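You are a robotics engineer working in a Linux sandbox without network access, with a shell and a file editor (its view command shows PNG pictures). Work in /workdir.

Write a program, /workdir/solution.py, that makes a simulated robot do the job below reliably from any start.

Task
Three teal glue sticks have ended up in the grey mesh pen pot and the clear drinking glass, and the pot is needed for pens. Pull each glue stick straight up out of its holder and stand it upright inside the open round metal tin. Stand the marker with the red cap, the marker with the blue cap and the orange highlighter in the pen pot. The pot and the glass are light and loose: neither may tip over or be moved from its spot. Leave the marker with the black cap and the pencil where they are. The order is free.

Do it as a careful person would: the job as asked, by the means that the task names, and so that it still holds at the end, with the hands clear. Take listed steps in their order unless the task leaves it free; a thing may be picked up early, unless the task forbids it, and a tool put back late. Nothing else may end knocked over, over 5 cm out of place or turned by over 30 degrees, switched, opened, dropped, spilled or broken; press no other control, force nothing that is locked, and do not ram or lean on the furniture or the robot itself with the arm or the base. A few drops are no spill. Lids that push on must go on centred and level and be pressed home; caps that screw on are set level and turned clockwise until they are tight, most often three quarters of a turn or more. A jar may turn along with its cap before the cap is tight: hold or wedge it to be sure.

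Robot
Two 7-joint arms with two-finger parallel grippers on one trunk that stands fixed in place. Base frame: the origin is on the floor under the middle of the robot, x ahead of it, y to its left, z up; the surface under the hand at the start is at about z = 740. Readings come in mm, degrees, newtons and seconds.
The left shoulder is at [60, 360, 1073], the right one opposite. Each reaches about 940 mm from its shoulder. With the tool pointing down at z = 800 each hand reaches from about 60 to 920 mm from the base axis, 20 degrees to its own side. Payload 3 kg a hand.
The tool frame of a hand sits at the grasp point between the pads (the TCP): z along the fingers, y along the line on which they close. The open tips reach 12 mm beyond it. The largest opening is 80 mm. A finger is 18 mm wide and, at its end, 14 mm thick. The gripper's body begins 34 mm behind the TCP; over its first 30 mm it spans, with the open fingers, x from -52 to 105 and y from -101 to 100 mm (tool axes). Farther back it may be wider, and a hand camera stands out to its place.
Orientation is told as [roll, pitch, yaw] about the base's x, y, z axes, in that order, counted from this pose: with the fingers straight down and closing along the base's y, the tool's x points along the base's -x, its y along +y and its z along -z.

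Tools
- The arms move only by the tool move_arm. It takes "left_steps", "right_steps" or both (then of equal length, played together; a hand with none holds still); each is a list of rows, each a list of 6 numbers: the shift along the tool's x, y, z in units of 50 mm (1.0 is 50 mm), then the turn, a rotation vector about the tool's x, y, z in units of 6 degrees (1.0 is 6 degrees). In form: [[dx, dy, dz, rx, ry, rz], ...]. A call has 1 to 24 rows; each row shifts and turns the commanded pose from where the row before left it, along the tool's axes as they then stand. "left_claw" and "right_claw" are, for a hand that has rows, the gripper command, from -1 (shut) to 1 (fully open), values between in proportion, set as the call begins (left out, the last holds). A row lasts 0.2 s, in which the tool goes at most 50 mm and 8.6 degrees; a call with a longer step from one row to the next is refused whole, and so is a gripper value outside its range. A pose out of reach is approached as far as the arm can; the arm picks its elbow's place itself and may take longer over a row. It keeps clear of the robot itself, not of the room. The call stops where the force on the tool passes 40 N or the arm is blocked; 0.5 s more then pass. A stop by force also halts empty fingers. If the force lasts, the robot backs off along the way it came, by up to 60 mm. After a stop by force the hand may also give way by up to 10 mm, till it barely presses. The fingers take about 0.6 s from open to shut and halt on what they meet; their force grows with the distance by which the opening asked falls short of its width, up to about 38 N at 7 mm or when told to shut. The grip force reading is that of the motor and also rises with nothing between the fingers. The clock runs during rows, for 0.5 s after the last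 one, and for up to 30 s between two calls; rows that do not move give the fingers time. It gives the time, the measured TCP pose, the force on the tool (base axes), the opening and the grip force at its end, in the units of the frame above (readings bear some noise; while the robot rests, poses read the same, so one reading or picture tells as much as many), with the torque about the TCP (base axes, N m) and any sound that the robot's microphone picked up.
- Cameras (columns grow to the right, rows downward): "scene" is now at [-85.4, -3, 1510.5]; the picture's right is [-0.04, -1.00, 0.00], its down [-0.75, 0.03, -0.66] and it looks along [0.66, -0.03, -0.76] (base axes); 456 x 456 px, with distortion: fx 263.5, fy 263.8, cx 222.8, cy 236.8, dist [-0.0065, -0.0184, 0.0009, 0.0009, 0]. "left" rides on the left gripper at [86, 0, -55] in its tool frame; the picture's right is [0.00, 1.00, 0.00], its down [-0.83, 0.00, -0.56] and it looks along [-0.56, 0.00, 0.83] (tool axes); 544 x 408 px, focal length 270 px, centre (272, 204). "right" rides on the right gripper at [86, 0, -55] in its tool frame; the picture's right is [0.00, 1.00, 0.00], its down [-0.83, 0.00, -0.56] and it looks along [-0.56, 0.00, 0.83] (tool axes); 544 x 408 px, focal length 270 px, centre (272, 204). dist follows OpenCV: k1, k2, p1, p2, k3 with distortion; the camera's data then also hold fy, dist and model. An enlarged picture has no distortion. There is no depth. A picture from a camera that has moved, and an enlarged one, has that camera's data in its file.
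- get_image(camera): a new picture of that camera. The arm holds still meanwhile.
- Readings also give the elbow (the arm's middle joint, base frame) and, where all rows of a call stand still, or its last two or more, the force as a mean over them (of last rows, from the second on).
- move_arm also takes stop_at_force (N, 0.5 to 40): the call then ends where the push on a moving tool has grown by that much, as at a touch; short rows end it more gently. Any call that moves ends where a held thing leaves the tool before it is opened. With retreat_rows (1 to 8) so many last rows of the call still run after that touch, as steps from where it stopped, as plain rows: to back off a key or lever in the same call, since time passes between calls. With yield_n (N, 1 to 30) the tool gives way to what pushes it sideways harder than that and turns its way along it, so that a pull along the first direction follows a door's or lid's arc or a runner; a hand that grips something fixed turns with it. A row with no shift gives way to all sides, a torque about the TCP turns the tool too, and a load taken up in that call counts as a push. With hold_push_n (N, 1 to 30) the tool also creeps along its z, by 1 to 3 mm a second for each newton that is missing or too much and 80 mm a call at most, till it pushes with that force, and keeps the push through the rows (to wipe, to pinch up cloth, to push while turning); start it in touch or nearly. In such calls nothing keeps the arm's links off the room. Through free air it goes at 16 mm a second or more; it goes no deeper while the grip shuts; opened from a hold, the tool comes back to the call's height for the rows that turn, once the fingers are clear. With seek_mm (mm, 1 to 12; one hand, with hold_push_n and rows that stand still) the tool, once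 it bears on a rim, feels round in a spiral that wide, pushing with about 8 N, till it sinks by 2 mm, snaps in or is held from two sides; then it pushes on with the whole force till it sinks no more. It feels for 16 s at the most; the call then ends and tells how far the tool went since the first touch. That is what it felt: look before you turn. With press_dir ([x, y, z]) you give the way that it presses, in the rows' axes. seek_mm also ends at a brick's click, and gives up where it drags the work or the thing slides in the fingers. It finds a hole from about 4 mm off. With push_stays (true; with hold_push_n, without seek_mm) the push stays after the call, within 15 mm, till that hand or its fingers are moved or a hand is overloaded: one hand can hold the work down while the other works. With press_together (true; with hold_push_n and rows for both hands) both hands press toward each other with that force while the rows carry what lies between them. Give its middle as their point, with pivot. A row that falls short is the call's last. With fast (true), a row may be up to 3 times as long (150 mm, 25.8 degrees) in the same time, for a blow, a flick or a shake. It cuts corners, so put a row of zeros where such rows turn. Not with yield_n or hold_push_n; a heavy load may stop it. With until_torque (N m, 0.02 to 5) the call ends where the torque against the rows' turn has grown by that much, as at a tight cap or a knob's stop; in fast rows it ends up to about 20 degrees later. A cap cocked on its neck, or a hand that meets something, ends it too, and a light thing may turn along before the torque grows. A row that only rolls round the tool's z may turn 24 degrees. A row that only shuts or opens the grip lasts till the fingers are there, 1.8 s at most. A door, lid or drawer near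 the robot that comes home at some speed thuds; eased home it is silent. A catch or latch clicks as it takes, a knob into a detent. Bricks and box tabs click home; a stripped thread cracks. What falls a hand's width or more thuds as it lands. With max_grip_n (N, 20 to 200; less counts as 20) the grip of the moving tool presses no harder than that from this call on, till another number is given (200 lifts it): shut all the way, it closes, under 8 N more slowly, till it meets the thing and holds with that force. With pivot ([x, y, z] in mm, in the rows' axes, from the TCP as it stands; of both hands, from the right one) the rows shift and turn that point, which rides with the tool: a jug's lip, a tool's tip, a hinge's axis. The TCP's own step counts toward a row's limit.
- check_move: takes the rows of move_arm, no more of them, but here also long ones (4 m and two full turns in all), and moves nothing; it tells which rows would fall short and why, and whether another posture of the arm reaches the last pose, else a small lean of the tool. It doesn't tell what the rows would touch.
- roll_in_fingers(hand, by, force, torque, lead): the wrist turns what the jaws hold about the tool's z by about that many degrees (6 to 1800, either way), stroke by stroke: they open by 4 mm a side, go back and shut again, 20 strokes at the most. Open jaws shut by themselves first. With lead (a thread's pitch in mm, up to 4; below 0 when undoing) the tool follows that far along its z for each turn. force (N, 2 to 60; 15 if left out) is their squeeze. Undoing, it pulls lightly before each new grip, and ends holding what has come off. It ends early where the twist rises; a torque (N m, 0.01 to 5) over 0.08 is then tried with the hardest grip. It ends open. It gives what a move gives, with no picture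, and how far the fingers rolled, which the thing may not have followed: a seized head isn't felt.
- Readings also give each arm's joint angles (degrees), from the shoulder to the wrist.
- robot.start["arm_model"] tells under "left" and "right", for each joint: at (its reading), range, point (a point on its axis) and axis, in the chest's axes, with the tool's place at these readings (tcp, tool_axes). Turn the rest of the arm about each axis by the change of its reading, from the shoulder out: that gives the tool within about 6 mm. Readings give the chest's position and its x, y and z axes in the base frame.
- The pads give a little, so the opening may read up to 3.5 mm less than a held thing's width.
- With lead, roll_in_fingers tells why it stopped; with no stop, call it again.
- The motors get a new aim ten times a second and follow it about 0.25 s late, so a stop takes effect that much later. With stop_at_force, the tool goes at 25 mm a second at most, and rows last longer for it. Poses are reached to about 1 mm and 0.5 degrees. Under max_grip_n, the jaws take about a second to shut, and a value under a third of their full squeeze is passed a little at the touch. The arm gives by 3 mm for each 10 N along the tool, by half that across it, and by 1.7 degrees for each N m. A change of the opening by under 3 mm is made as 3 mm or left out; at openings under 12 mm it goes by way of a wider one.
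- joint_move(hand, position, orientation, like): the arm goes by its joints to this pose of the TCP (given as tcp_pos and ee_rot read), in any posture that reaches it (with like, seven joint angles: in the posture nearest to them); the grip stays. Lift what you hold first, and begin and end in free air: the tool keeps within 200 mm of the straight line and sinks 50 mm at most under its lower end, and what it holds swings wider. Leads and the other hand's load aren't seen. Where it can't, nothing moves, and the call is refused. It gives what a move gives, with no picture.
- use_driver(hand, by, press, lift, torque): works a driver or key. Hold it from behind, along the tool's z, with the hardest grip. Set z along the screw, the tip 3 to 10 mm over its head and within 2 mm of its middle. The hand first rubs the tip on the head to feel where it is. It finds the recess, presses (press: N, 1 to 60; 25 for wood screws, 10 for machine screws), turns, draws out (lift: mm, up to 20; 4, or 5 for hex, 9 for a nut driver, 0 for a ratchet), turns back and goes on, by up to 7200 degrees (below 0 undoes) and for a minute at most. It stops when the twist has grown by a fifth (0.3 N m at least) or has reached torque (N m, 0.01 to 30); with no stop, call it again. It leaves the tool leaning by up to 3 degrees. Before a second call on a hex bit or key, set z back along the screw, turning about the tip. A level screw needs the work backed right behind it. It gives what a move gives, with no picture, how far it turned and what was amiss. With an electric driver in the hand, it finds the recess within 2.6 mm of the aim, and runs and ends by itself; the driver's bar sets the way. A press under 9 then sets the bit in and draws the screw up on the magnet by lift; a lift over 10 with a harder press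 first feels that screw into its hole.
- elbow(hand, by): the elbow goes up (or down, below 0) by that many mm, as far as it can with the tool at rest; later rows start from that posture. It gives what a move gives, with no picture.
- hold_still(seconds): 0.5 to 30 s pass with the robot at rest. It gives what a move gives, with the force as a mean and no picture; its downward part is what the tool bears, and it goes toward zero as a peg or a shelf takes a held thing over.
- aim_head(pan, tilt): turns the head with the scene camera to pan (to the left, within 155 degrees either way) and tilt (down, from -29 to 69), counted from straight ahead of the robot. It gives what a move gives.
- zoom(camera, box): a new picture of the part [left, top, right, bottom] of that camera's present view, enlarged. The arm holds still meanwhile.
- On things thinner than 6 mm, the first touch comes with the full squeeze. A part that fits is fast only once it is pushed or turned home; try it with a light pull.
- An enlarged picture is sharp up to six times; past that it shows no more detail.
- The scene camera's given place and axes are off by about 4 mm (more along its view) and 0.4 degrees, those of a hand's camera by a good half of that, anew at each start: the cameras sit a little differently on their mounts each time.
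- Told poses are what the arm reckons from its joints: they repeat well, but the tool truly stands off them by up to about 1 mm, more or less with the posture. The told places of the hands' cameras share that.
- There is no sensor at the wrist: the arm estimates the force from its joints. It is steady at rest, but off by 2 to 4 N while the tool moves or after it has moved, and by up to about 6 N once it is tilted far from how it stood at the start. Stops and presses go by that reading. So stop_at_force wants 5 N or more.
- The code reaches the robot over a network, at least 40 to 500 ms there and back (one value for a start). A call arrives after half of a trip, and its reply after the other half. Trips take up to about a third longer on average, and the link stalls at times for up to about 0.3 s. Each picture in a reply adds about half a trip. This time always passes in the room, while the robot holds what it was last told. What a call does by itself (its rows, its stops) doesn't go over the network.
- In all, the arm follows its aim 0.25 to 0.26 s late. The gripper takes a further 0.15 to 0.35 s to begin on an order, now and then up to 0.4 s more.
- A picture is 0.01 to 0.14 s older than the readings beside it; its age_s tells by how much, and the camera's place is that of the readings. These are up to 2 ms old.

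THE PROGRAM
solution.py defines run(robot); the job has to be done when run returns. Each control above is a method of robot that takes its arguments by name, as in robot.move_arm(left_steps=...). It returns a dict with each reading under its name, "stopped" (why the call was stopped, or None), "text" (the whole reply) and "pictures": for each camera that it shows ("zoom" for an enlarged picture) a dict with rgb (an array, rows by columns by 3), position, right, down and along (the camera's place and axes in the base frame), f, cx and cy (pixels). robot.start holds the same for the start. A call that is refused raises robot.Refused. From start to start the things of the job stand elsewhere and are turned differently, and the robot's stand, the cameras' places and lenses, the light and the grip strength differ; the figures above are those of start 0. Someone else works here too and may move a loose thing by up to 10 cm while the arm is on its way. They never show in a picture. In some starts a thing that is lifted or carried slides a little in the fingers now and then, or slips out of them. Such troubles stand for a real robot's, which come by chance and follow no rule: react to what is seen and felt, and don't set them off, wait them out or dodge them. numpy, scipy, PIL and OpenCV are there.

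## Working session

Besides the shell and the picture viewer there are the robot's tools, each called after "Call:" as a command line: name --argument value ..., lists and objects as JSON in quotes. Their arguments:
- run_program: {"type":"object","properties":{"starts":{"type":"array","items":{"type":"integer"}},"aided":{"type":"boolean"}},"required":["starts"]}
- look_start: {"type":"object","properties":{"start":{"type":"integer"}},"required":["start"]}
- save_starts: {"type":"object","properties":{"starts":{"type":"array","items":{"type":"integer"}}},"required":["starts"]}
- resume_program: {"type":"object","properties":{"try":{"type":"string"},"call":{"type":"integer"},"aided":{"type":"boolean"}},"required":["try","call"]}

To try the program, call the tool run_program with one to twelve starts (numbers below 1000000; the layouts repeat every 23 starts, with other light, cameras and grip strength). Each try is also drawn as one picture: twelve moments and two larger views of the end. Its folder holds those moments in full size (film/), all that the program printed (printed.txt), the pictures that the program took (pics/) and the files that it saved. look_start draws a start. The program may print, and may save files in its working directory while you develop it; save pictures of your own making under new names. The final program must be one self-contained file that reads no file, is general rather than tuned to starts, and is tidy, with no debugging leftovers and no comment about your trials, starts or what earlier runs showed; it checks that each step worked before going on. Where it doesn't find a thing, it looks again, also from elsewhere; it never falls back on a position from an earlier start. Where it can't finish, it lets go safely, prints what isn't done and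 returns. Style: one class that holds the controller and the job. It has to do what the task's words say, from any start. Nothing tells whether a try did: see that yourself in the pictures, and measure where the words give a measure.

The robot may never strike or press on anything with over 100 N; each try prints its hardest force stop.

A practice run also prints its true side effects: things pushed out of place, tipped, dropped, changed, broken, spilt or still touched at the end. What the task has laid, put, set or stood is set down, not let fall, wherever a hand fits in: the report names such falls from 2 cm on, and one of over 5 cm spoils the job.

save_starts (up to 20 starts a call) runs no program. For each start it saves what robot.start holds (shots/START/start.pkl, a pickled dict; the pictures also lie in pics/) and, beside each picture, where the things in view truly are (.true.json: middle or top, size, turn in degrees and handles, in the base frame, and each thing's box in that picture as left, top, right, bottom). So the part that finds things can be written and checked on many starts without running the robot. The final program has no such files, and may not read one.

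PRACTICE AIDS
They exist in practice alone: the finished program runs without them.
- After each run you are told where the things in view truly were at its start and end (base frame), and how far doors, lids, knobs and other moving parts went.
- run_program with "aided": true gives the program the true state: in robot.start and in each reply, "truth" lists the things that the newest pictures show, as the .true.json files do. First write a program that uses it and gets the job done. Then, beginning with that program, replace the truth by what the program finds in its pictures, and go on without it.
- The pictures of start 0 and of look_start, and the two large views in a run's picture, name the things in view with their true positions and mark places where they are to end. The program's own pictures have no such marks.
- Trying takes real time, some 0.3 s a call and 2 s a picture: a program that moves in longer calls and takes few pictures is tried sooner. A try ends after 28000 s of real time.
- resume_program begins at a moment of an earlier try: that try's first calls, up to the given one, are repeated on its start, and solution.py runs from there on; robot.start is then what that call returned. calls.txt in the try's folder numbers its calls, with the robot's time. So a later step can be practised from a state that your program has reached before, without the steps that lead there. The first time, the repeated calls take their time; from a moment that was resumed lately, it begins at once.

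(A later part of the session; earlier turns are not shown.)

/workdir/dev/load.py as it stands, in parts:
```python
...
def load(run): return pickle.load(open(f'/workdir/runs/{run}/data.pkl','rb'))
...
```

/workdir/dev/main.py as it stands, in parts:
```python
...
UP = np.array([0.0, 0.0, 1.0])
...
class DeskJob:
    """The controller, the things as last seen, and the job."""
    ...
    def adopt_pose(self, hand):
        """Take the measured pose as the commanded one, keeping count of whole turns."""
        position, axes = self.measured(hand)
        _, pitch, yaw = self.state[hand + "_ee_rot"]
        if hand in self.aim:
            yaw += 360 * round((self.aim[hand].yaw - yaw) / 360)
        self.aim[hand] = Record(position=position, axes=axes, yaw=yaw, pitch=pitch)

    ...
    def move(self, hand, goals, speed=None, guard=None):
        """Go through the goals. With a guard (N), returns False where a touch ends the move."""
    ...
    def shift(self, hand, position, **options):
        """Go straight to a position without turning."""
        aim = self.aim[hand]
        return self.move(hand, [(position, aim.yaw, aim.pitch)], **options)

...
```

```bash
cd /workdir; for s in 1 15 18 21; do echo "== $s"; grep -m1 -B8 "fingers met" runs/011_start$s/printed.txt | cut -c1-170; done; for s in 1 2 7 15 21; do echo "== $s"; grep -m1 -B6 "did not close" runs/011_start$s/printed.txt | cut -c1-170; done; cat > dev/calls.py <<'E'
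import sys,pickle
D=pickle.load(open(f'/workdir/runs/{sys.argv[1]}/data.pkl','rb'))
for l in D['log']:
    if int(sys.argv[2])<=l[0]<=int(sys.argv[3]): print(*l[:8],(l[8] or '')[:70])
E
```

```text
== 1
     pot [690.2, 48.6] q0.74 d1.4 e [0.2, -1.4]
     refit glue[679.0, 47.0, 793.0] el84 az160 q0.71 e[4.1, -3.0, 1.5] t0/-90
     plan ('left', [675.9, 48.2, 827.8], 'yaw -20 pitch -0 open 29.0 gap -0.8 cost 0.7') 0.0s
     pot [690.2, 47.9] q0.71 d0.7 e [0.2, -2.1]
     refit glue[680.0, 46.0, 794.0] el83 az157 q0.69 e[4.6, -3.7, 1.6] t0/-90
     plan ('left', [675.8, 47.9, 827.9], 'yaw -23 pitch -0 open 29.0 gap -0.8 cost 0.7') 0.0s
      #35 t46 left [676.1, 48.6, 850.5] F [0.2, -0.7, -0.3] stopped in row 2 (left hand): the force on the tool changed  
#35 t46    lowered off [0.3, 0.7, 22.6] q [16, 41, 12, 93, -11, 47, 10]
Looking again: the fingers met something on their way to the glue stick.
== 15
     pot [689.6, 0.1] q0.81 d1.0 e [-0.4, 0.1]
     refit glue[679.0, -2.0, 794.0] el84 az157 q0.63 e[3.7, -1.7, 1.5] t0/-90
     plan ('right', [675.4, -0.3, 827.8], 'yaw -23 pitch -0 open 29.0 gap -0.8 cost 0.9') 0.0s
     pot [689.6, -0.1] q0.77 d0.1 e [-0.4, -0.1]
     refit glue[679.0, -2.0, 794.0] el83 az151 q0.61 e[4.4, -2.3, 1.6] t0/-90
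     plan ('right', [677.9, -1.5, 827.9], 'yaw -29 pitch -0 open 29.0 gap -1.1 cost 1.3') 0.0s
      #34 t42 right [678.8, -1.0, 850.3] F [0.5, 0.6, 0.7] stopped in row 2 (right hand): the force on the tool changed 
#34 t42    lowered off [0.9, 0.5, 22.4] q [27, 44, 4, 86, -4, 50, 61]
Looking again: the fingers met something on their way to the glue stick.
== 18
       ? pot glue[675.0, 50.0, 792.0] el90 az0 q0.58 e[0.3, 0.0, 0.5] t0/-90
#22 t26 FETCH glue[675.0, 50.0, 792.0] el90 az0 q0.58 e[0.3, 0.0, 0.5] t0/-90
     plan ('left', [680.3, 50.0, 834.0], 'yaw -0 pitch 0 open 29.0 gap 1.2 cost 2.0') 0.5s
     pot [689.6, 50.2] q0.77 d1.1 e [-0.4, 0.2]
     refit glue[679.0, 49.0, 794.0] el83 az163 q0.69 e[4.3, -1.2, 1.6] t0/-90
     plan ('left', [675.5, 49.9, 827.9], 'yaw -17 pitch -0 open 29.0 gap -1.5 cost 0.7') 0.0s
      #34 t41 left [675.6, 49.4, 850.2] F [-0.5, -0.3, 0.4] stopped in row 2 (left hand): the force on the tool changed  
#34 t41    lowered off [0.1, -0.5, 22.3] q [19, 40, 9, 93, -8, 47, 15]
Looking again: the fingers met something on their way to the glue stick.
== 21
     pot [739.3, -51.6] q0.81 d0.9 e [-0.7, -1.6]
     refit glue[728.0, -53.0, 793.0] el85 az153 q0.68 e[3.1, -2.9, 1.4] t0/-90
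     plan ('right', [725.5, -51.5, 827.7], 'yaw -27 pitch -0 open 29.0 gap -1.0 cost 1.2') 0.0s
     pot [739.6, -51.1] q0.78 d0.6 e [-0.4, -1.1]
     refit glue[730.0, -54.0, 794.0] el81 az145 q0.67 e[4.7, -4.5, 1.8] t0/-90
     plan ('right', [725.3, -51.3, 827.9], 'yaw -35 pitch -0 open 34.6 gap -1.0 cost 1.3') 0.0s
      #35 t46 right [725.4, -51.2, 849.8] F [-3.3, 0.2, -0.3] stopped in row 2 (right hand): the force on the tool changed 
#35 t46    lowered off [0.1, 0.1, 21.9] q [25, 48, 0, 79, 0, 53, 60]
Looking again: the fingers met something on their way to the glue stick.
== 1
       ? pot high[699.0, 67.0, 803.0] el66 az169 q0.37 e[7.8, -2.0, -1.8] t90/-84
#290 t508 FETCH red [605.0, 121.0, 749.0] el0 az-179 q0.66 e[2.9, -0.9, -0.3] t0/-179
     plan ('left', [556.4, 120.1, 755.9], 'yaw -179 pitch 30 open 41.4 gap 12.0 cost 1.1') 0.0s
     refit red [602.0, 120.0, 749.0] el0 az-179 q0.78 e[-0.3, -2.3, -0.3] t0/-179
     plan ('left', [553.2, 119.0, 755.9], 'yaw -179 pitch 30 open 41.4 gap 12.0 cost 1.1') 0.0s
#303 t532    lowered off [0.0, -0.4, -0.4] q [14, 35, 8, 123, -112, 16, -50]
Looking again: the fingers did not close on the red marker.
== 2
       ? tin glue[681.0, -210.0, 792.0] el90 az0 q0.51 e[-0.5, -0.3, 0.5] t0/-135
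#159 t200 FETCH blue[673.0, 317.0, 749.0] el0 az-47 q0.81 e[0.7, 2.7, -0.3] t0/-47
     plan ('left', [705.6, 281.0, 755.9], 'yaw -47 pitch 30 open 41.4 gap 12.0 cost 1.4') 0.0s
     refit blue[672.0, 316.0, 749.0] el0 az-47 q0.83 e[0.5, 1.8, -0.3] t0/-47
     plan ('left', [705.4, 280.2, 755.9], 'yaw -47 pitch 30 open 41.4 gap 12.0 cost 1.4') 0.0s
#172 t216    lowered off [-0.1, 0.5, 0.6] q [13, 58, -1, 73, -16, 74, -28]
Looking again: the fingers did not close on the blue marker.
== 7
       ? tin glue[648.0, -159.0, 792.0] el90 az0 q0.49 e[-0.4, 0.5, 0.5] t0/-120
#117 t163 FETCH red [651.0, 52.0, 749.0] el0 az71 q0.67 e[-1.2, -1.2, -0.3] t0/72
     plan ('left', [666.6, 97.6, 755.9], 'yaw 71 pitch 30 open 41.4 gap 12.0 cost 1.0') 0.0s
     refit red [651.0, 52.0, 749.0] el0 az72 q0.75 e[-1.3, -0.6, -0.3] t0/72
     plan ('left', [666.0, 98.5, 755.9], 'yaw 72 pitch 30 open 41.4 gap 12.0 cost 1.0') 0.0s
#129 t181    lowered off [0.2, 0.0, 0.0] q [6, 49, 14, 96, 30, 41, 63]
Looking again: the fingers did not close on the red marker.
== 15
       ? pot high[690.0, -20.0, 805.0] el-90 az0 q0.35 e[-0.5, 0.6, 0.0] t90/-94
#148 t208 FETCH red [620.0, 16.0, 749.0] el0 az96 q0.71 e[-0.9, -0.6, -0.3] t0/96
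     plan ('left', [615.2, 64.6, 755.9], 'yaw 96 pitch 30 open 41.4 gap 10.8 cost 1.1') 0.0s
     refit red [619.0, 17.0, 749.0] el0 az96 q0.77 e[-1.5, 0.3, -0.3] t0/96
     plan ('left', [614.5, 65.5, 755.9], 'yaw 96 pitch 30 open 41.4 gap 11.6 cost 1.1') 0.0s
#157 t223    lowered off [-0.0, -0.0, -0.3] q [30, 42, -4, 110, 70, 29, 61]
Looking again: the fingers did not close on the red marker.
== 21
       ? pot glue[726.0, -51.0, 792.0] el90 az0 q0.64 e[1.2, -1.4, 0.5] t0/-90
#128 t173 FETCH red [580.0, -159.0, 749.0] el0 az86 q0.77 e[-1.6, -1.1, -0.3] t0/86
     plan ('right', [584.2, -110.7, 755.5], 'yaw 86 pitch 22 open 41.4 gap 8.4 cost 1.7') 0.0s
     refit red [581.0, -159.0, 749.0] el0 az86 q0.77 e[-1.0, -1.2, -0.3] t0/86
     plan ('right', [584.7, -110.8, 755.5], 'yaw 86 pitch 22 open 41.4 gap 8.2 cost 1.7') 0.0s
#137 t188    lowered off [0.4, -0.1, 0.7] q [43, 42, -14, 108, -12, 45, -45]
Looking again: the fingers did not close on the red marker.
```

```bash
cd /workdir; python3 dev/calls.py 011_start2 172 175; python3 dev/calls.py 011_start15 157 160;  python3 dev/calls.py 011_start21 137 139; python3 dev/calls.py 011_start1 303 305; grep -h "DELIVER" runs/011_*/printed.txt | awk '{print $5}' | sort -n | uniq -c | tr '\n' ' '; echo; echo "== 2"; grep -m1 -B3 "met something on its" runs/011_start2/printed.txt | cut -c1-170; echo == 10; grep -m2 -B4 "fell short" runs/011_start10/printed.txt | cut -c1-170;  echo == 1; grep -m1 -B6 "put on the desk" runs/011_start1/printed.txt | cut -c1-170; echo == 18; grep -n -E "FETCH|DELIVER|lowered|held|#.*stopped" runs/011_start18/printed.txt | head -32| cut -c1-170
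```

```text
172 216.2 left [705.3, 280.7, 756.5] [-0.1, 30.2, -47.3] 40.9 [-0.5, -1.2, -1.2] [13, 58, -1, 73, -16, 74, -28] 
173 217.4 left [705.3, 280.8, 755.8] [-0.1, 30.2, -47.3] 19.4 [-0.4, -1.3, -1.0] [13, 59, -1, 73, -16, 74, -27] 
174 218.5 left [705.3, 280.8, 755.8] [-0.1, 30.2, -47.3] 41.2 [-0.3, -1.3, -1.0] [13, 59, -1, 73, -16, 74, -27] 
175 221.7 left [704.8, 280.7, 935.2] [-0.1, 30.2, -47.3] 41.2 [0.3, -1.8, -3.1] [13, 42, -1, 75, -16, 89, -31] 
157 223.0 left [614.5, 65.5, 755.6] [-0.1, 29.7, 95.9] 41.0 [-0.7, 0.1, 1.3] [30, 42, -4, 110, 70, 29, 61] 
158 224.3 left [614.5, 65.5, 755.7] [-0.1, 29.7, 95.9] 19.4 [-0.8, 0.1, 1.4] [30, 42, -4, 110, 70, 29, 61] 
159 225.5 left [614.5, 65.5, 755.7] [-0.1, 29.7, 95.9] 41.4 [-0.6, 0.2, 1.2] [30, 42, -4, 110, 70, 29, 61] 
160 229.0 left [615.1, 64.6, 950.7] [0.0, 29.8, 95.9] 41.4 [0.4, 0.5, 0.4] [35, 18, -11, 117, 49, 40, 83] 
137 187.7 right [585.1, -110.9, 756.2] [-0.2, 22.2, 85.5] 41.8 [-1.1, -1.7, -1.4] [43, 42, -14, 108, -12, 45, -45] 
138 189.5 right [585.1, -110.9, 756.2] [-0.2, 22.2, 85.5] 19.4 [-1.0, -1.8, -1.4] [43, 42, -14, 108, -12, 45, -45] 
139 190.9 right [585.1, -110.9, 756.2] [-0.2, 22.2, 85.5] 41.2 [-1.2, -1.6, -1.4] [43, 42, -14, 108, -12, 45, -45] 
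303 532.5 left [553.2, 118.6, 755.5] [0.0, 29.9, -179.0] 41.2 [0.9, -0.4, -0.2] [14, 35, 8, 123, -112, 16, -50] 
304 533.8 left [553.2, 118.6, 755.5] [0.0, 29.9, -179.0] 19.6 [1.0, -0.4, -0.2] [14, 35, 8, 123, -112, 16, -50] 
305 535.1 left [553.2, 118.6, 755.5] [0.0, 29.9, -179.0] 41.6 [0.9, -0.4, -0.2] [14, 35, 8, 123, -112, 16, -50] 
      3 14.8       1 15.0       1 15.2       8 15.7       2 15.8       1 15.9       7 16.0       1 19.1       6 19.2       1 19.3       4 23.8       2 23.9       3 24.1       2 24.2       2 24.3       1 24.4       1 24.6 
== 2
     held glue[664.0, -206.0, 919.0] el90 az-23 e[-0.4, -0.7, 1.0] t0/-135 fit [-2.9, -0.9, -0.0] q0.42 q0 0.41 
      #120 t143 right [664.7, -206.3, 917.2] F [1.1, 0.6, -1.3] stopped in row 3 (right hand): the force on the tool changed 
#120 t143    lowered off [0.2, -0.2, 87.7] q [11, 22, 4, 114, -4, 41, 27]
Looking again: the glue stick met something on its way down.
== 10
#201 t305 DELIVER w 15.7
     pot [689.5, -0.7] q0.68 d1.6 e [-0.5, -0.7]
     plan ('right', [705.2, -4.0, 859.7], 'yaw 30 pitch -60 open 24.4 gap 5.8 cost -0.3') 0.2s
     held red [710.0, -1.0, 938.0] el-90 az165 fit [-1.5, 0.2, 0.7] q0.52 q0 0.48 
Looking again: the right hand fell short: out of reach.
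--
#244 t378 DELIVER w 14.8
     pot [691.8, -1.7] q0.54 d3.0 e [1.8, -1.7]
     plan ('left', [691.1, 22.7, 856.5], 'yaw -30 pitch -60 open 23.6 gap 6.2 cost 0.3') 0.2s
     held high[695.0, 19.0, 961.0] el-90 az-37 fit [-3.7, 1.0, 0.0] q0.61 q0 0.59 
Looking again: the left hand fell short: out of reach.
== 1
     pot [691.2, 47.7] q0.51 d0.6 e [0.2, -1.3]
     plan None 0.0s
     plan ('left', [552.0, 120.0, 756.4], 'yaw -180 pitch 30 open 24.4 gap 27.4 cost 3.2') 0.0s
     held red [600.0, 120.0, 1007.0] el-0 az-180 fit [-2.6, -1.5, -0.0] q0.33 q0 0.27 
      #214 t357 left [552.5, 119.4, 756.3] F [0.8, -0.8, -0.1] stopped in row 8 (left hand): the force on the tool changed  
#214 t357    lowered off [0.5, -0.6, -0.1] q [12, 35, 10, 123, -114, 17, -50]
Looking again: the red marker was put on the desk for a better grip.
== 18
15:#22 t26 FETCH glue[675.0, 50.0, 792.0] el90 az0 q0.58 e[0.3, 0.0, 0.5] t0/-90
20:      #34 t41 left [675.6, 49.4, 850.2] F [-0.5, -0.3, 0.4] stopped in row 2 (left hand): the force on the tool changed  
21:#34 t41    lowered off [0.1, -0.5, 22.3] q [19, 40, 9, 93, -8, 47, 15]
38:#57 t73 FETCH glue[676.0, 49.0, 792.0] el90 az0 q0.58 e[0.8, -0.7, 0.5] t0/-90
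43:      #67 t88 left [675.7, 49.2, 850.2] F [0.4, 1.1, -0.4] stopped in row 2 (left hand): the force on the tool changed  
44:#67 t88    lowered off [0.1, -0.3, 22.4] q [18, 41, 10, 93, -9, 47, 16]
60:#90 t121 FETCH glue[678.0, 50.0, 793.0] el86 az-170 q0.61 e[1.9, 1.4, 1.2] t0/-90
65:#101 t135    lowered off [-0.2, 0.1, -0.6] q [20, 43, 7, 92, -7, 46, 39]
66:#103 t139 DELIVER w 23.9
69:     held glue[667.0, -112.0, 918.0] el90 az89 fit [10.6, -3.5, -2.0] q0.38 q0 0.21 -> glue[665.0, -118.0, 916.0] el79 az70 e[-0.0, -0.5, -2.3] t6/-30
71:     held glue[667.0, -113.0, 918.0] el90 az68 e[1.9, 3.8, 0.1] t6/-30 fit [-3.8, -0.1, -0.1] q0.45 q0 0.37 -> glue[669.0, -115.0, 918.0] el86 az137 e[1.0, -2.0, -2.1]
73:     held glue[666.0, -113.0, 918.0] el90 az-40 e[-1.6, 0.1, -1.6] t5/-139 fit [-1.4, -0.8, -0.0] q0.41 q0 0.39 
74:      #120 t163 left [669.6, -115.2, 834.6] F [-1.4, 2.2, 0.4] stopped in row 10 (left hand): the force on the tool changed 
75:#120 t163    lowered off [0.5, -0.8, -2.1] q [28, 59, 17, 64, -17, 58, 5]
79:#127 t174 FETCH glue[704.0, 50.0, 792.0] el90 az0 q0.60 e[-1.0, 0.8, 0.5] t0/-91
84:#140 t192    lowered off [-0.0, 0.1, 0.0] q [17, 46, 11, 86, -10, 48, 32]
85:#142 t195 DELIVER w 24.4
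88:     held glue[630.0, -97.0, 919.0] el90 az50 fit [0.7, -2.2, -2.3] q0.35 q0 0.32 
89:      #150 t209 left [626.9, -94.9, 834.4] F [-2.3, 0.5, 0.3] stopped in row 8 (left hand): the force on the tool changed  
90:#150 t209    lowered off [0.4, -0.2, 0.3] q [24, 50, 19, 81, -18, 52, 8]
95:#157 t220 FETCH glue[680.0, -300.0, 800.0] el90 az0 q0.66 e[0.2, 0.1, 0.5] t0/-90
100:#171 t236    lowered off [-0.3, -0.4, -0.5] q [16, 32, -11, 111, 10, 37, -1]
101:      #173 t239 right [676.9, -299.8, 942.0] F [1.8, -2.9, 0.0] stopped in row 8 (right hand): the held thing left the tool; 
117:#195 t267 FETCH red [533.0, -168.0, 749.0] el0 az-90 q0.79 e[1.6, 0.6, -0.3] t0/-89
121:#203 t278    lowered off [0.0, 0.3, -0.2] q [30, 31, -17, 131, 78, 39, 35]
137:#228 t315 FETCH red [533.0, -168.0, 749.0] el0 az-89 q0.74 e[2.0, 1.4, -0.3] t0/-89
141:#236 t326    lowered off [0.1, -0.7, 0.0] q [41, 34, -28, 130, 82, 44, 34]
157:#261 t360 FETCH red [534.0, -168.0, 749.0] el0 az-89 q0.78 e[1.7, 0.6, -0.3] t0/-88
161:#270 t372    lowered off [0.2, 0.5, 0.8] q [54, 40, -42, 130, 87, 53, 32]
162:#272 t377 DELIVER w 19.3
165:     held red [713.0, 52.0, 939.0] el90 az121 fit [-0.3, -2.1, 0.0] q0.32 q0 0.24 
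247:     held red [680.0, -360.0, 979.0] el0 az-0 fit [-6.4, -2.4, -1.8] q0.48 q0 0.27 -> red [679.0, -360.0, 971.0] el6 az-0 e[-2.3, 0.6, 0.4] t51/0
```

```bash
cd /workdir; python3 dev/calls.py 011_start10 200 216; echo; python3 dev/calls.py 011_start10 244 262; echo; python3 dev/calls.py 011_start18 170 175;  python3 dev/calls.py 011_start18 274 300; grep -E "^17[0-4] " runs/011_start18/calls.txt
```

```text
200 300.8 right [527.4, -91.1, 755.4] [-0.1, 30.0, -179.4] 15.7 [0.8, -0.1, 1.3] [22, 34, 4, 124, -112, 15, -46] 
201 304.7 right [526.4, -91.0, 986.1] [-0.1, 30.0, -179.3] 15.7 [3.1, 1.2, 0.6] [19, -2, 9, 141, -46, 18, -110] 
202 310.2 right [624.0, -72.6, 985.9] [0.1, -0.1, 53.4] 15.7 [-0.3, -0.9, 0.7] [26, 19, 2, 105, 0, 55, -26] 
203 313.1 right [665.8, -65.4, 986.1] [0.1, 0.0, 0.5] 15.7 [-0.2, 0.6, 0.9] [32, 26, -8, 95, 4, 59, 23] 
206 317.2 right [704.4, -4.1, 986.4] [0.2, -59.9, 29.8] 15.7 [4.5, -0.1, 3.3] [40, 34, -16, 115, -16, -29, 20] 
208 318.6 right [705.4, -3.6, 986.7] [0.2, -59.9, 29.7] 15.7 [3.8, 0.4, 3.7] [39, 34, -16, 114, -16, -28, 20] 
209 321.6 right [705.9, -3.5, 930.2] [0.2, -59.9, 29.7] 15.7 [5.3, 1.1, 4.1] [25, 40, 5, 113, 0, -33, -4] 
210 322.9 right [705.7, -3.1, 976.1] [0.2, -59.8, 29.7] 0.0 [3.8, -0.8, 2.1] [25, 34, 5, 115, 0, -28, -3] stopped in row 4 (right hand): the held thing left the tool; the comma
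211 324.6 left [582.1, 400.1, 1091.1] [-0.1, -0.3, -0.2] 31.9 [0.1, 1.1, 3.0] [-1, -5, -4, 122, 0, 63, -4] 
213 327.6 right [579.5, -129.9, 1090.2] [0.2, -0.3, 0.0] 0.0 [1.1, -0.1, -0.6] [75, 4, -52, 113, 4, 65, 21] 
215 330.4 right [579.7, -400.5, 1090.0] [0.2, -0.2, 0.0] 0.0 [0.4, -1.9, -0.3] [64, -13, -65, 122, -13, 64, 6] 

244 378.4 left [630.7, 311.7, 1010.4] [-0.5, 29.9, 61.5] 14.8 [-0.3, 0.8, 1.4] [-6, 16, 3, 106, 26, 76, 48] 
245 382.4 left [648.7, 63.4, 1011.7] [-0.1, -0.3, -0.3] 14.8 [-1.9, 0.8, 2.7] [14, 23, 15, 97, -7, 61, 30] 
248 386.5 left [688.5, 22.7, 1012.2] [-0.1, -60.4, -30.2] 14.8 [-0.1, 1.6, 4.4] [56, 33, -40, 117, -35, -33, 44] 
250 388.0 left [690.3, 22.6, 1011.4] [-0.2, -60.3, -30.1] 14.8 [-0.3, 2.1, 2.0] [56, 34, -40, 117, -35, -33, 45] 
251 389.1 left [691.3, 22.4, 1011.6] [-0.2, -60.3, -30.1] 14.8 [-0.9, 2.5, 2.8] [56, 34, -40, 116, -35, -33, 45] 
252 391.9 left [692.3, 22.3, 960.3] [-0.2, -60.3, -30.0] 14.8 [-1.1, 0.9, 2.9] [22, 34, 6, 119, -2, -33, -3] 
253 393.6 left [692.2, 22.8, 1011.6] [-0.2, -60.3, -30.0] 14.8 [-1.3, 1.8, 2.8] [21, 27, 7, 120, -2, -28, -2] 
254 398.1 left [479.5, 390.3, 1081.8] [0.3, 0.0, 0.0] 14.8 [-0.4, 2.1, 0.5] [28, -26, -29, 140, -14, 64, 8] 
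255 400.0 left [440.0, 299.8, 1051.4] [0.2, 0.0, 0.0] 14.8 [0.7, 1.5, 2.0] [30, -29, -20, 149, -12, 59, 18] 
257 402.7 right [439.0, -89.5, 1050.6] [-0.1, -0.1, 0.1] 0.0 [-0.6, -0.9, 0.0] [82, -18, -44, 136, -15, 58, 47] 
259 404.9 right [439.5, -299.9, 1050.3] [0.0, -0.1, 0.1] 0.0 [0.4, 0.7, 0.8] [61, -41, -48, 148, -32, 66, 35] 
261 408.0 left [440.0, 90.6, 1050.7] [0.2, 0.0, -0.1] 14.8 [0.0, 2.7, 0.1] [42, -13, -6, 136, -2, 57, 37] 

170 234.2 right [677.5, -300.5, 839.4] [0.0, -0.1, 0.0] 34.4 [3.5, -0.9, -1.3] [16, 32, -11, 112, 10, 38, -1] 
171 235.9 right [677.5, -300.5, 834.5] [0.0, 0.0, 0.1] 34.4 [3.3, -1.6, -1.1] [16, 32, -11, 111, 10, 37, -1] 
172 237.1 right [677.5, -300.5, 834.5] [0.0, 0.0, 0.1] 24.4 [3.3, -1.4, -1.1] [16, 32, -11, 111, 10, 37, -1] 
173 239.1 right [676.9, -299.8, 942.0] [0.0, 0.0, 0.0] 0.0 [1.8, -2.9, 0.0] [17, 21, -13, 110, 6, 49, 2] stopped in row 8 (right hand): the held thing left the tool; the comma
174 240.3 right [677.0, -299.6, 965.0] [0.0, 0.0, 0.1] 0.0 [1.7, -0.8, -1.4] [18, 19, -13, 110, 5, 52, 2] 
175 241.4 left [498.2, 330.3, 1078.9] [-0.1, -0.2, 0.0] 31.4 [-0.3, 1.3, -0.7] [-4, -19, 7, 138, 3, 61, 2] 
276 384.8 right [706.4, 48.3, 987.0] [-0.3, -60.1, 30.4] 19.3 [2.1, 1.1, 0.6] [33, 36, 1, 108, 9, -25, -7] 
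278 385.9 right [706.5, 48.5, 985.6] [-0.4, -60.1, 30.4] 19.3 [2.5, 1.3, 0.4] [34, 36, 1, 108, 9, -25, -7] 
279 386.8 right [706.2, 47.4, 985.8] [-0.4, -60.1, 30.5] 19.3 [2.7, 0.0, -0.2] [33, 36, 1, 109, 9, -25, -7] 
280 391.6 right [707.2, 48.4, 879.2] [0.1, -59.7, 30.0] 19.3 [0.9, 2.5, 0.2] [38, 50, -6, 103, 1, -33, 5] 
281 393.8 right [706.9, 47.8, 986.1] [0.2, -59.6, 30.0] 19.3 [2.6, 0.2, 0.5] [38, 36, -7, 109, 1, -24, 4] 
282 394.9 left [497.5, 330.4, 1078.5] [0.0, -0.2, 0.0] 31.4 [-0.1, 1.0, -2.0] [-2, -19, 6, 138, 2, 61, 2] 
284 398.3 right [499.8, -110.2, 1080.3] [-0.2, 0.0, 0.0] 19.3 [3.3, -0.9, 0.1] [92, -15, -59, 125, -14, 63, 41] 
286 401.1 right [500.0, -330.3, 1080.3] [-0.3, 0.0, -0.1] 19.2 [2.4, -0.4, 1.3] [69, -37, -57, 136, -33, 70, 30] 
288 402.9 left [497.1, 110.0, 1079.3] [0.0, -0.2, 0.0] 31.4 [-0.7, -0.6, -0.5] [8, -8, 21, 126, 3, 61, 27] 
290 408.1 left [477.0, 390.8, 1078.3] [-0.1, -0.2, 0.0] 31.4 [0.1, -0.6, -1.0] [-4, -23, 0, 142, 0, 61, -4] 
291 410.2 right [638.5, -365.3, 1016.4] [-0.3, 0.0, 0.0] 19.2 [1.2, -0.1, -0.2] [110, -28, -104, 115, -31, 62, 21] 
293 412.2 right [638.3, -235.0, 1016.4] [-0.2, 0.0, 0.0] 19.2 [1.5, 0.4, -0.1] [127, -30, -107, 112, -32, 63, 34] 
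295 414.4 right [567.4, -215.7, 1016.1] [-0.2, 0.0, -0.1] 19.2 [2.7, -0.2, -0.1] [109, -21, -89, 126, -26, 57, 34] 
297 416.8 right [567.1, -46.0, 1015.1] [-0.3, 0.0, 0.0] 19.2 [3.0, -0.3, -0.1] [149, -28, -110, 111, -30, 62, 52] 
299 419.4 right [665.8, -17.0, 985.7] [-0.3, 0.0, -0.1] 19.2 [1.3, -0.9, -1.3] [164, -51, -115, 85, -48, 74, 54] 
170 234.2 s move_arm
171 235.9 s move_arm
172 237.1 s move_arm
173 239.1 s move_arm
174 240.3 s move_arm
```

```bash
cd /workdir; cat > solution.py <<'E'
def run(robot):
    robot.hold_still(seconds=1)
E
```

```text
(no output)
```

Call:
resume_program --try "011_start18" --call 156 --aided true

```text
start 18: the program ran to its end; ended at 221 s after 1 calls; force stops 0; side effects: none; picture: runs/012_start18/film.png
truly, at the start (base frame, mm): glue stick middle [675.0, 50.0, 792.0], turned -90.0 degrees; tin top [640.0, -130.0, 744.0], turned -90.0 degrees; glue stick middle [705.0, 50.0, 792.0], turned -90.0 degrees; glue stick middle [680.0, -300.0, 800.0], turned -90.0 degrees; marker pen middle [531.0, -169.0, 749.0], turned -89.0 degrees; pen pot middle [690.0, 50.0, 789.0], turned -90.0 degrees; highlighter middle [647.0, 287.0, 748.0], turned -41.0 degrees; marker pen middle [679.0, 416.0, 749.0], turned -20.0 degrees; tumbler middle [680.0, -300.0, 786.0], turned -90.0 degrees; cable tin middle [640.0, -130.0, 775.0], turned -90.0 degrees; backing of the explore sticker middle [812.0, 178.0, 740.0], turned -97.0 degrees; clear explore sticker middle [811.0, 169.0, 740.0], turned -97.0 degrees; clear hello sticker middle [824.0, 331.0, 740.0], turned -77.0 degrees; backing of the hello sticker middle [822.0, 340.0, 740.0], turned -77.0 degrees
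truly, at the end (base frame, mm): glue stick middle [668.0, -112.0, 792.0], turned -140.0 degrees; tin top [640.0, -130.0, 744.0], turned -90.0 degrees; glue stick middle [630.0, -98.0, 792.0], turned -131.0 degrees; glue stick middle [680.0, -300.0, 800.0], turned -90.0 degrees; marker pen middle [531.0, -169.0, 749.0], turned -89.0 degrees; pen pot middle [690.0, 50.0, 789.0], turned -91.0 degrees; highlighter middle [647.0, 287.0, 748.0], turned -41.0 degrees; marker pen middle [679.0, 416.0, 749.0], turned -20.0 degrees; tumbler middle [680.0, -300.0, 786.0], turned -90.0 degrees; cable tin middle [640.0, -130.0, 775.0], turned -90.0 degrees; backing of the cables sticker middle [822.0, -135.0, 740.0], turned -106.0 degrees; clear cables sticker middle [820.0, -144.0, 740.0], turned -106.0 degrees; backing of the grow sticker middle [850.0, 27.0, 740.0], turned -59.0 degrees; clear grow sticker middle [855.0, 19.0, 740.0], turned -59.0 degrees; clear explore sticker middle [811.0, 169.0, 740.0], turned -97.0 degrees; backing of the explore sticker middle [812.0, 178.0, 740.0], turned -97.0 degrees
truly, parts that move: printer power button slides from 0 (shut) to 2 (open) mm: -0 at the start, -0 to -0 on the way, -0 at the end; printer stop button slides from 0 (shut) to 2 (open) mm: -0 at the start, -0 to -0 on the way, -0 at the end
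```

Call:
resume_program --try "011_start18" --call 175 --aided true

```text
start 18: the program ran to its end; ended at 244 s after 1 calls; force stops 0; side effects: glue stick is still touched; picture: runs/013_start18/film.png
truly, at the start (base frame, mm): glue stick middle [675.0, 50.0, 792.0], turned -90.0 degrees; tin top [640.0, -130.0, 744.0], turned -90.0 degrees; glue stick middle [705.0, 50.0, 792.0], turned -90.0 degrees; glue stick middle [680.0, -300.0, 800.0], turned -90.0 degrees; marker pen middle [531.0, -169.0, 749.0], turned -89.0 degrees; pen pot middle [690.0, 50.0, 789.0], turned -90.0 degrees; highlighter middle [647.0, 287.0, 748.0], turned -41.0 degrees; marker pen middle [679.0, 416.0, 749.0], turned -20.0 degrees; tumbler middle [680.0, -300.0, 786.0], turned -90.0 degrees; cable tin middle [640.0, -130.0, 775.0], turned -90.0 degrees; backing of the explore sticker middle [812.0, 178.0, 740.0], turned -97.0 degrees; clear explore sticker middle [811.0, 169.0, 740.0], turned -97.0 degrees; clear hello sticker middle [824.0, 331.0, 740.0], turned -77.0 degrees; backing of the hello sticker middle [822.0, 340.0, 740.0], turned -77.0 degrees
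truly, at the end (base frame, mm): glue stick middle [668.0, -112.0, 792.0], turned -140.0 degrees; tin top [640.0, -130.0, 744.0], turned -90.0 degrees; glue stick middle [630.0, -98.0, 792.0], turned -131.0 degrees; glue stick middle [680.0, -300.0, 941.0], turned -90.0 degrees; marker pen middle [531.0, -169.0, 749.0], turned -89.0 degrees; pen pot middle [690.0, 50.0, 789.0], turned -91.0 degrees; highlighter middle [647.0, 287.0, 748.0], turned -41.0 degrees; marker pen middle [679.0, 416.0, 749.0], turned -20.0 degrees; tumbler middle [680.0, -300.0, 786.0], turned -90.0 degrees; cable tin middle [640.0, -130.0, 775.0], turned -90.0 degrees; lake photo middle [827.0, -315.0, 740.0], turned -84.0 degrees; clear cables sticker middle [820.0, -144.0, 740.0], turned -106.0 degrees; backing of the cables sticker middle [822.0, -135.0, 740.0], turned -106.0 degrees; pencil middle [850.0, -450.0, 744.0], turned -30.0 degrees; blank sticker sheet middle [973.0, -303.0, 741.0], turned -9.0 degrees; blank sticker sheet middle [975.0, -302.0, 741.0], turned -2.0 degrees
```

```bash
cd /workdir; cat dev/main.py > solution.py; cat >> solution.py <<'E'
def run(robot):
    j=DeskJob(robot); h='left'
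    f=open('log.txt','w')
    q=lambda:[round(x) for x in j.state[h+'_joint angles']]
    j.move('right',[(np.array([480,-390,1080.]),0,0)])
    for tgt in ((640,50),(740,-50)):
      for yaw in (-130,-105,-85,-65,10,30):
        t=j.state['time']
        j.state=robot.joint_move(hand=h,position=[600,100,1060],orientation=[0,0,0],like=[-26,10,0,110,0,60,-26]); j.adopt_pose(h); j.aim[h].yaw=0
        o=f'{tgt} {yaw} jm {j.state["time"]-t:.1f}s {q()} {j.state[h+"_tcp_pos"]} '
        P=np.array([*tgt,1000.])
        try:
            j.move(h,[(P,yaw,0)]); o+=f'{q()} '
            t=j.state['time']
            j.move(h,[(P,yaw,-60)]); o+=f'{j.state["time"]-t:.1f}s {q()} '
            j.move(h,[(P-105*UP,yaw,-60)],speed=60); o+=f'{q()} F{j.state[h+"_ft_force"]} el{j.state[h+"_elbow"]}'
        except RuntimeError as e: o+=f'FAIL {q()}'
        try: j.shift(h,np.array([*tgt,1050.]))
        except RuntimeError: o+=' FAIL up'
        print(o,file=f,flush=True)
E
```

```text
(no output)
```

Call:
run_program --starts '[0]' --aided true

```text
start 0: the program ran to its end; ended at 157 s after 60 calls; force stops 0; side effects: none; picture: runs/014_start0/film.png
truly, at the start (base frame, mm): glue stick middle [725.0, -50.0, 792.0], turned -90.0 degrees; tin top [670.0, -223.0, 744.0], turned -158.0 degrees; glue stick middle [755.0, -50.0, 792.0], turned -90.0 degrees; glue stick middle [730.0, -400.0, 800.0], turned -90.0 degrees; marker pen middle [652.0, 79.0, 749.0], turned -124.0 degrees; pen pot middle [740.0, -50.0, 789.0], turned -90.0 degrees; highlighter middle [599.0, 368.0, 748.0], turned 81.0 degrees; marker pen middle [710.0, 292.0, 749.0], turned 7.0 degrees; tumbler middle [730.0, -400.0, 786.0], turned -90.0 degrees; cable tin middle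 [670.0, -223.0, 775.0], turned -158.0 degrees
truly, at the end (base frame, mm): glue stick middle [725.0, -50.0, 792.0], turned -90.0 degrees; tin top [670.0, -223.0, 744.0], turned -158.0 degrees; glue stick middle [755.0, -50.0, 792.0], turned -90.0 degrees; glue stick middle [730.0, -400.0, 800.0], turned -90.0 degrees; marker pen middle [652.0, 79.0, 749.0], turned -124.0 degrees; pen pot middle [740.0, -50.0, 789.0], turned -90.0 degrees; highlighter middle [599.0, 368.0, 748.0], turned 81.0 degrees; marker pen middle [710.0, 292.0, 749.0], turned 7.0 degrees; tumbler middle [730.0, -400.0, 786.0], turned -90.0 degrees; cable tin middle [670.0, -223.0, 775.0], turned -158.0 degrees; backing of the grow sticker middle [900.0, -73.0, 740.0], turned -59.0 degrees; clear grow sticker middle [905.0, -81.0, 740.0], turned -59.0 degrees; clear explore sticker middle [861.0, 69.0, 740.0], turned -97.0 degrees; backing of the explore sticker middle [862.0, 78.0, 740.0], turned -97.0 degrees; backing of the cables sticker middle [872.0, -235.0, 740.0], turned -106.0 degrees; clear cables sticker middle [870.0, -244.0, 740.0], turned -106.0 degrees
```

```bash
cd /workdir; cat runs/014_start0/log.txt | tr -d ','
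```

```text
(640 50) -130 jm 1.4s [24 9 2 108 0 62 26] [599.6 99.7 1059.5] [14 23 16 98 -7 59 -97] 2.4s [-8 43 30 80 35 87 -121] [-5 52 26 81 34 81 -127] F[1.4 1.3 0.8] el[355.9 347.9 1211.1]
(640 50) -105 jm 4.3s [21 10 5 108 -1 63 26] [600.3 100.1 1060.3] [17 23 13 98 -6 60 -73] 2.5s [-12 30 31 103 53 63 -120] [-10 41 30 102 52 56 -127] F[2.4 0.7 -0.1] el[323.0 363.8 1265.9]
(640 50) -85 jm 4.1s [22 9 4 108 -1 63 26] [599.5 99.9 1059.5] [19 23 11 98 -5 60 -54] 2.5s [-12 22 34 114 71 44 -121] [-11 35 33 112 74 39 -132] F[0.3 -1.0 1.5] el[302.2 360.0 1292.0]
(640 50) -65 jm 4.2s [23 9 3 108 0 62 26] [600.2 100.1 1060.1] [19 23 10 98 -5 59 -34] 2.5s [-13 19 41 119 94 25 -127] [-11 33 39 115 104 23 -148] F[2.5 0.4 1.5] el[294.1 354.1 1301.1]
(640 50) 10 jm 4.2s [22 9 4 108 -1 63 26] [599.5 99.6 1059.8] [25 23 3 98 -2 59 39] 2.9s [97 41 -76 121 -68 4 119] [96 66 -75 122 -48 -10 120] F[1.2 -1.5 1.5] el[109.1 55.0 1179.2]
(640 50) 30 jm 3.3s [26 9 -1 108 0 62 26] [599.7 100.5 1060.1] [30 23 -3 98 1 59 58] 2.8s [80 27 -47 114 -63 41 118] [89 50 -59 115 -45 25 118] F[1.9 -1.7 1.1] el[136.1 91.9 1243.2]
(740 -50) -130 jm 3.3s [24 9 1 108 0 62 26] [599.9 100.5 1059.8] [26 62 17 33 -15 86 -95] FAIL [25 64 18 29 -13 89 -96] FAIL up
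(740 -50) -105 jm 3.7s [25 9 0 108 0 62 26] [599.7 99.9 1060.0] [26 62 13 33 -12 86 -71] 2.5s [-5 58 43 66 28 62 -98] [-3 67 42 64 26 58 -104] F[0.9 1.7 0.0] el[378.1 322.0 1137.0]
(740 -50) -85 jm 3.6s [23 9 3 108 0 62 26] [600.0 99.8 1060.0] [27 63 13 30 -12 88 -52] 2.5s [-12 52 50 86 32 33 -93] [-10 62 49 84 32 28 -101] F[1.5 0.3 0.3] el[371.1 352.1 1171.8]
(740 -50) -65 jm 3.5s [23 9 3 108 -1 62 26] [600.1 99.9 1059.4] [28 63 10 30 -9 88 -32] 2.6s [-15 53 58 97 24 4 -78] [-15 67 59 94 19 -1 -84] F[1.7 1.4 1.3] el[376.1 370.1 1156.0]
(740 -50) 10 jm 3.2s [24 9 2 108 0 63 26] [600.3 100.2 1060.1] [31 61 2 33 -2 86 42] 2.5s [66 43 -41 90 -57 22 102] [66 56 -43 87 -60 17 114] F[2.5 -2.4 0.2] el[231.8 112.9 1201.0]
(740 -50) 30 jm 2.6s [26 9 0 108 0 62 26] [599.5 100.1 1060.7] [32 64 -2 29 2 88 61] 2.6s [63 48 -34 79 -46 47 102] [62 58 -34 77 -47 43 110] F[0.3 -1.1 1.5] el[243.1 113.0 1183.7]
```

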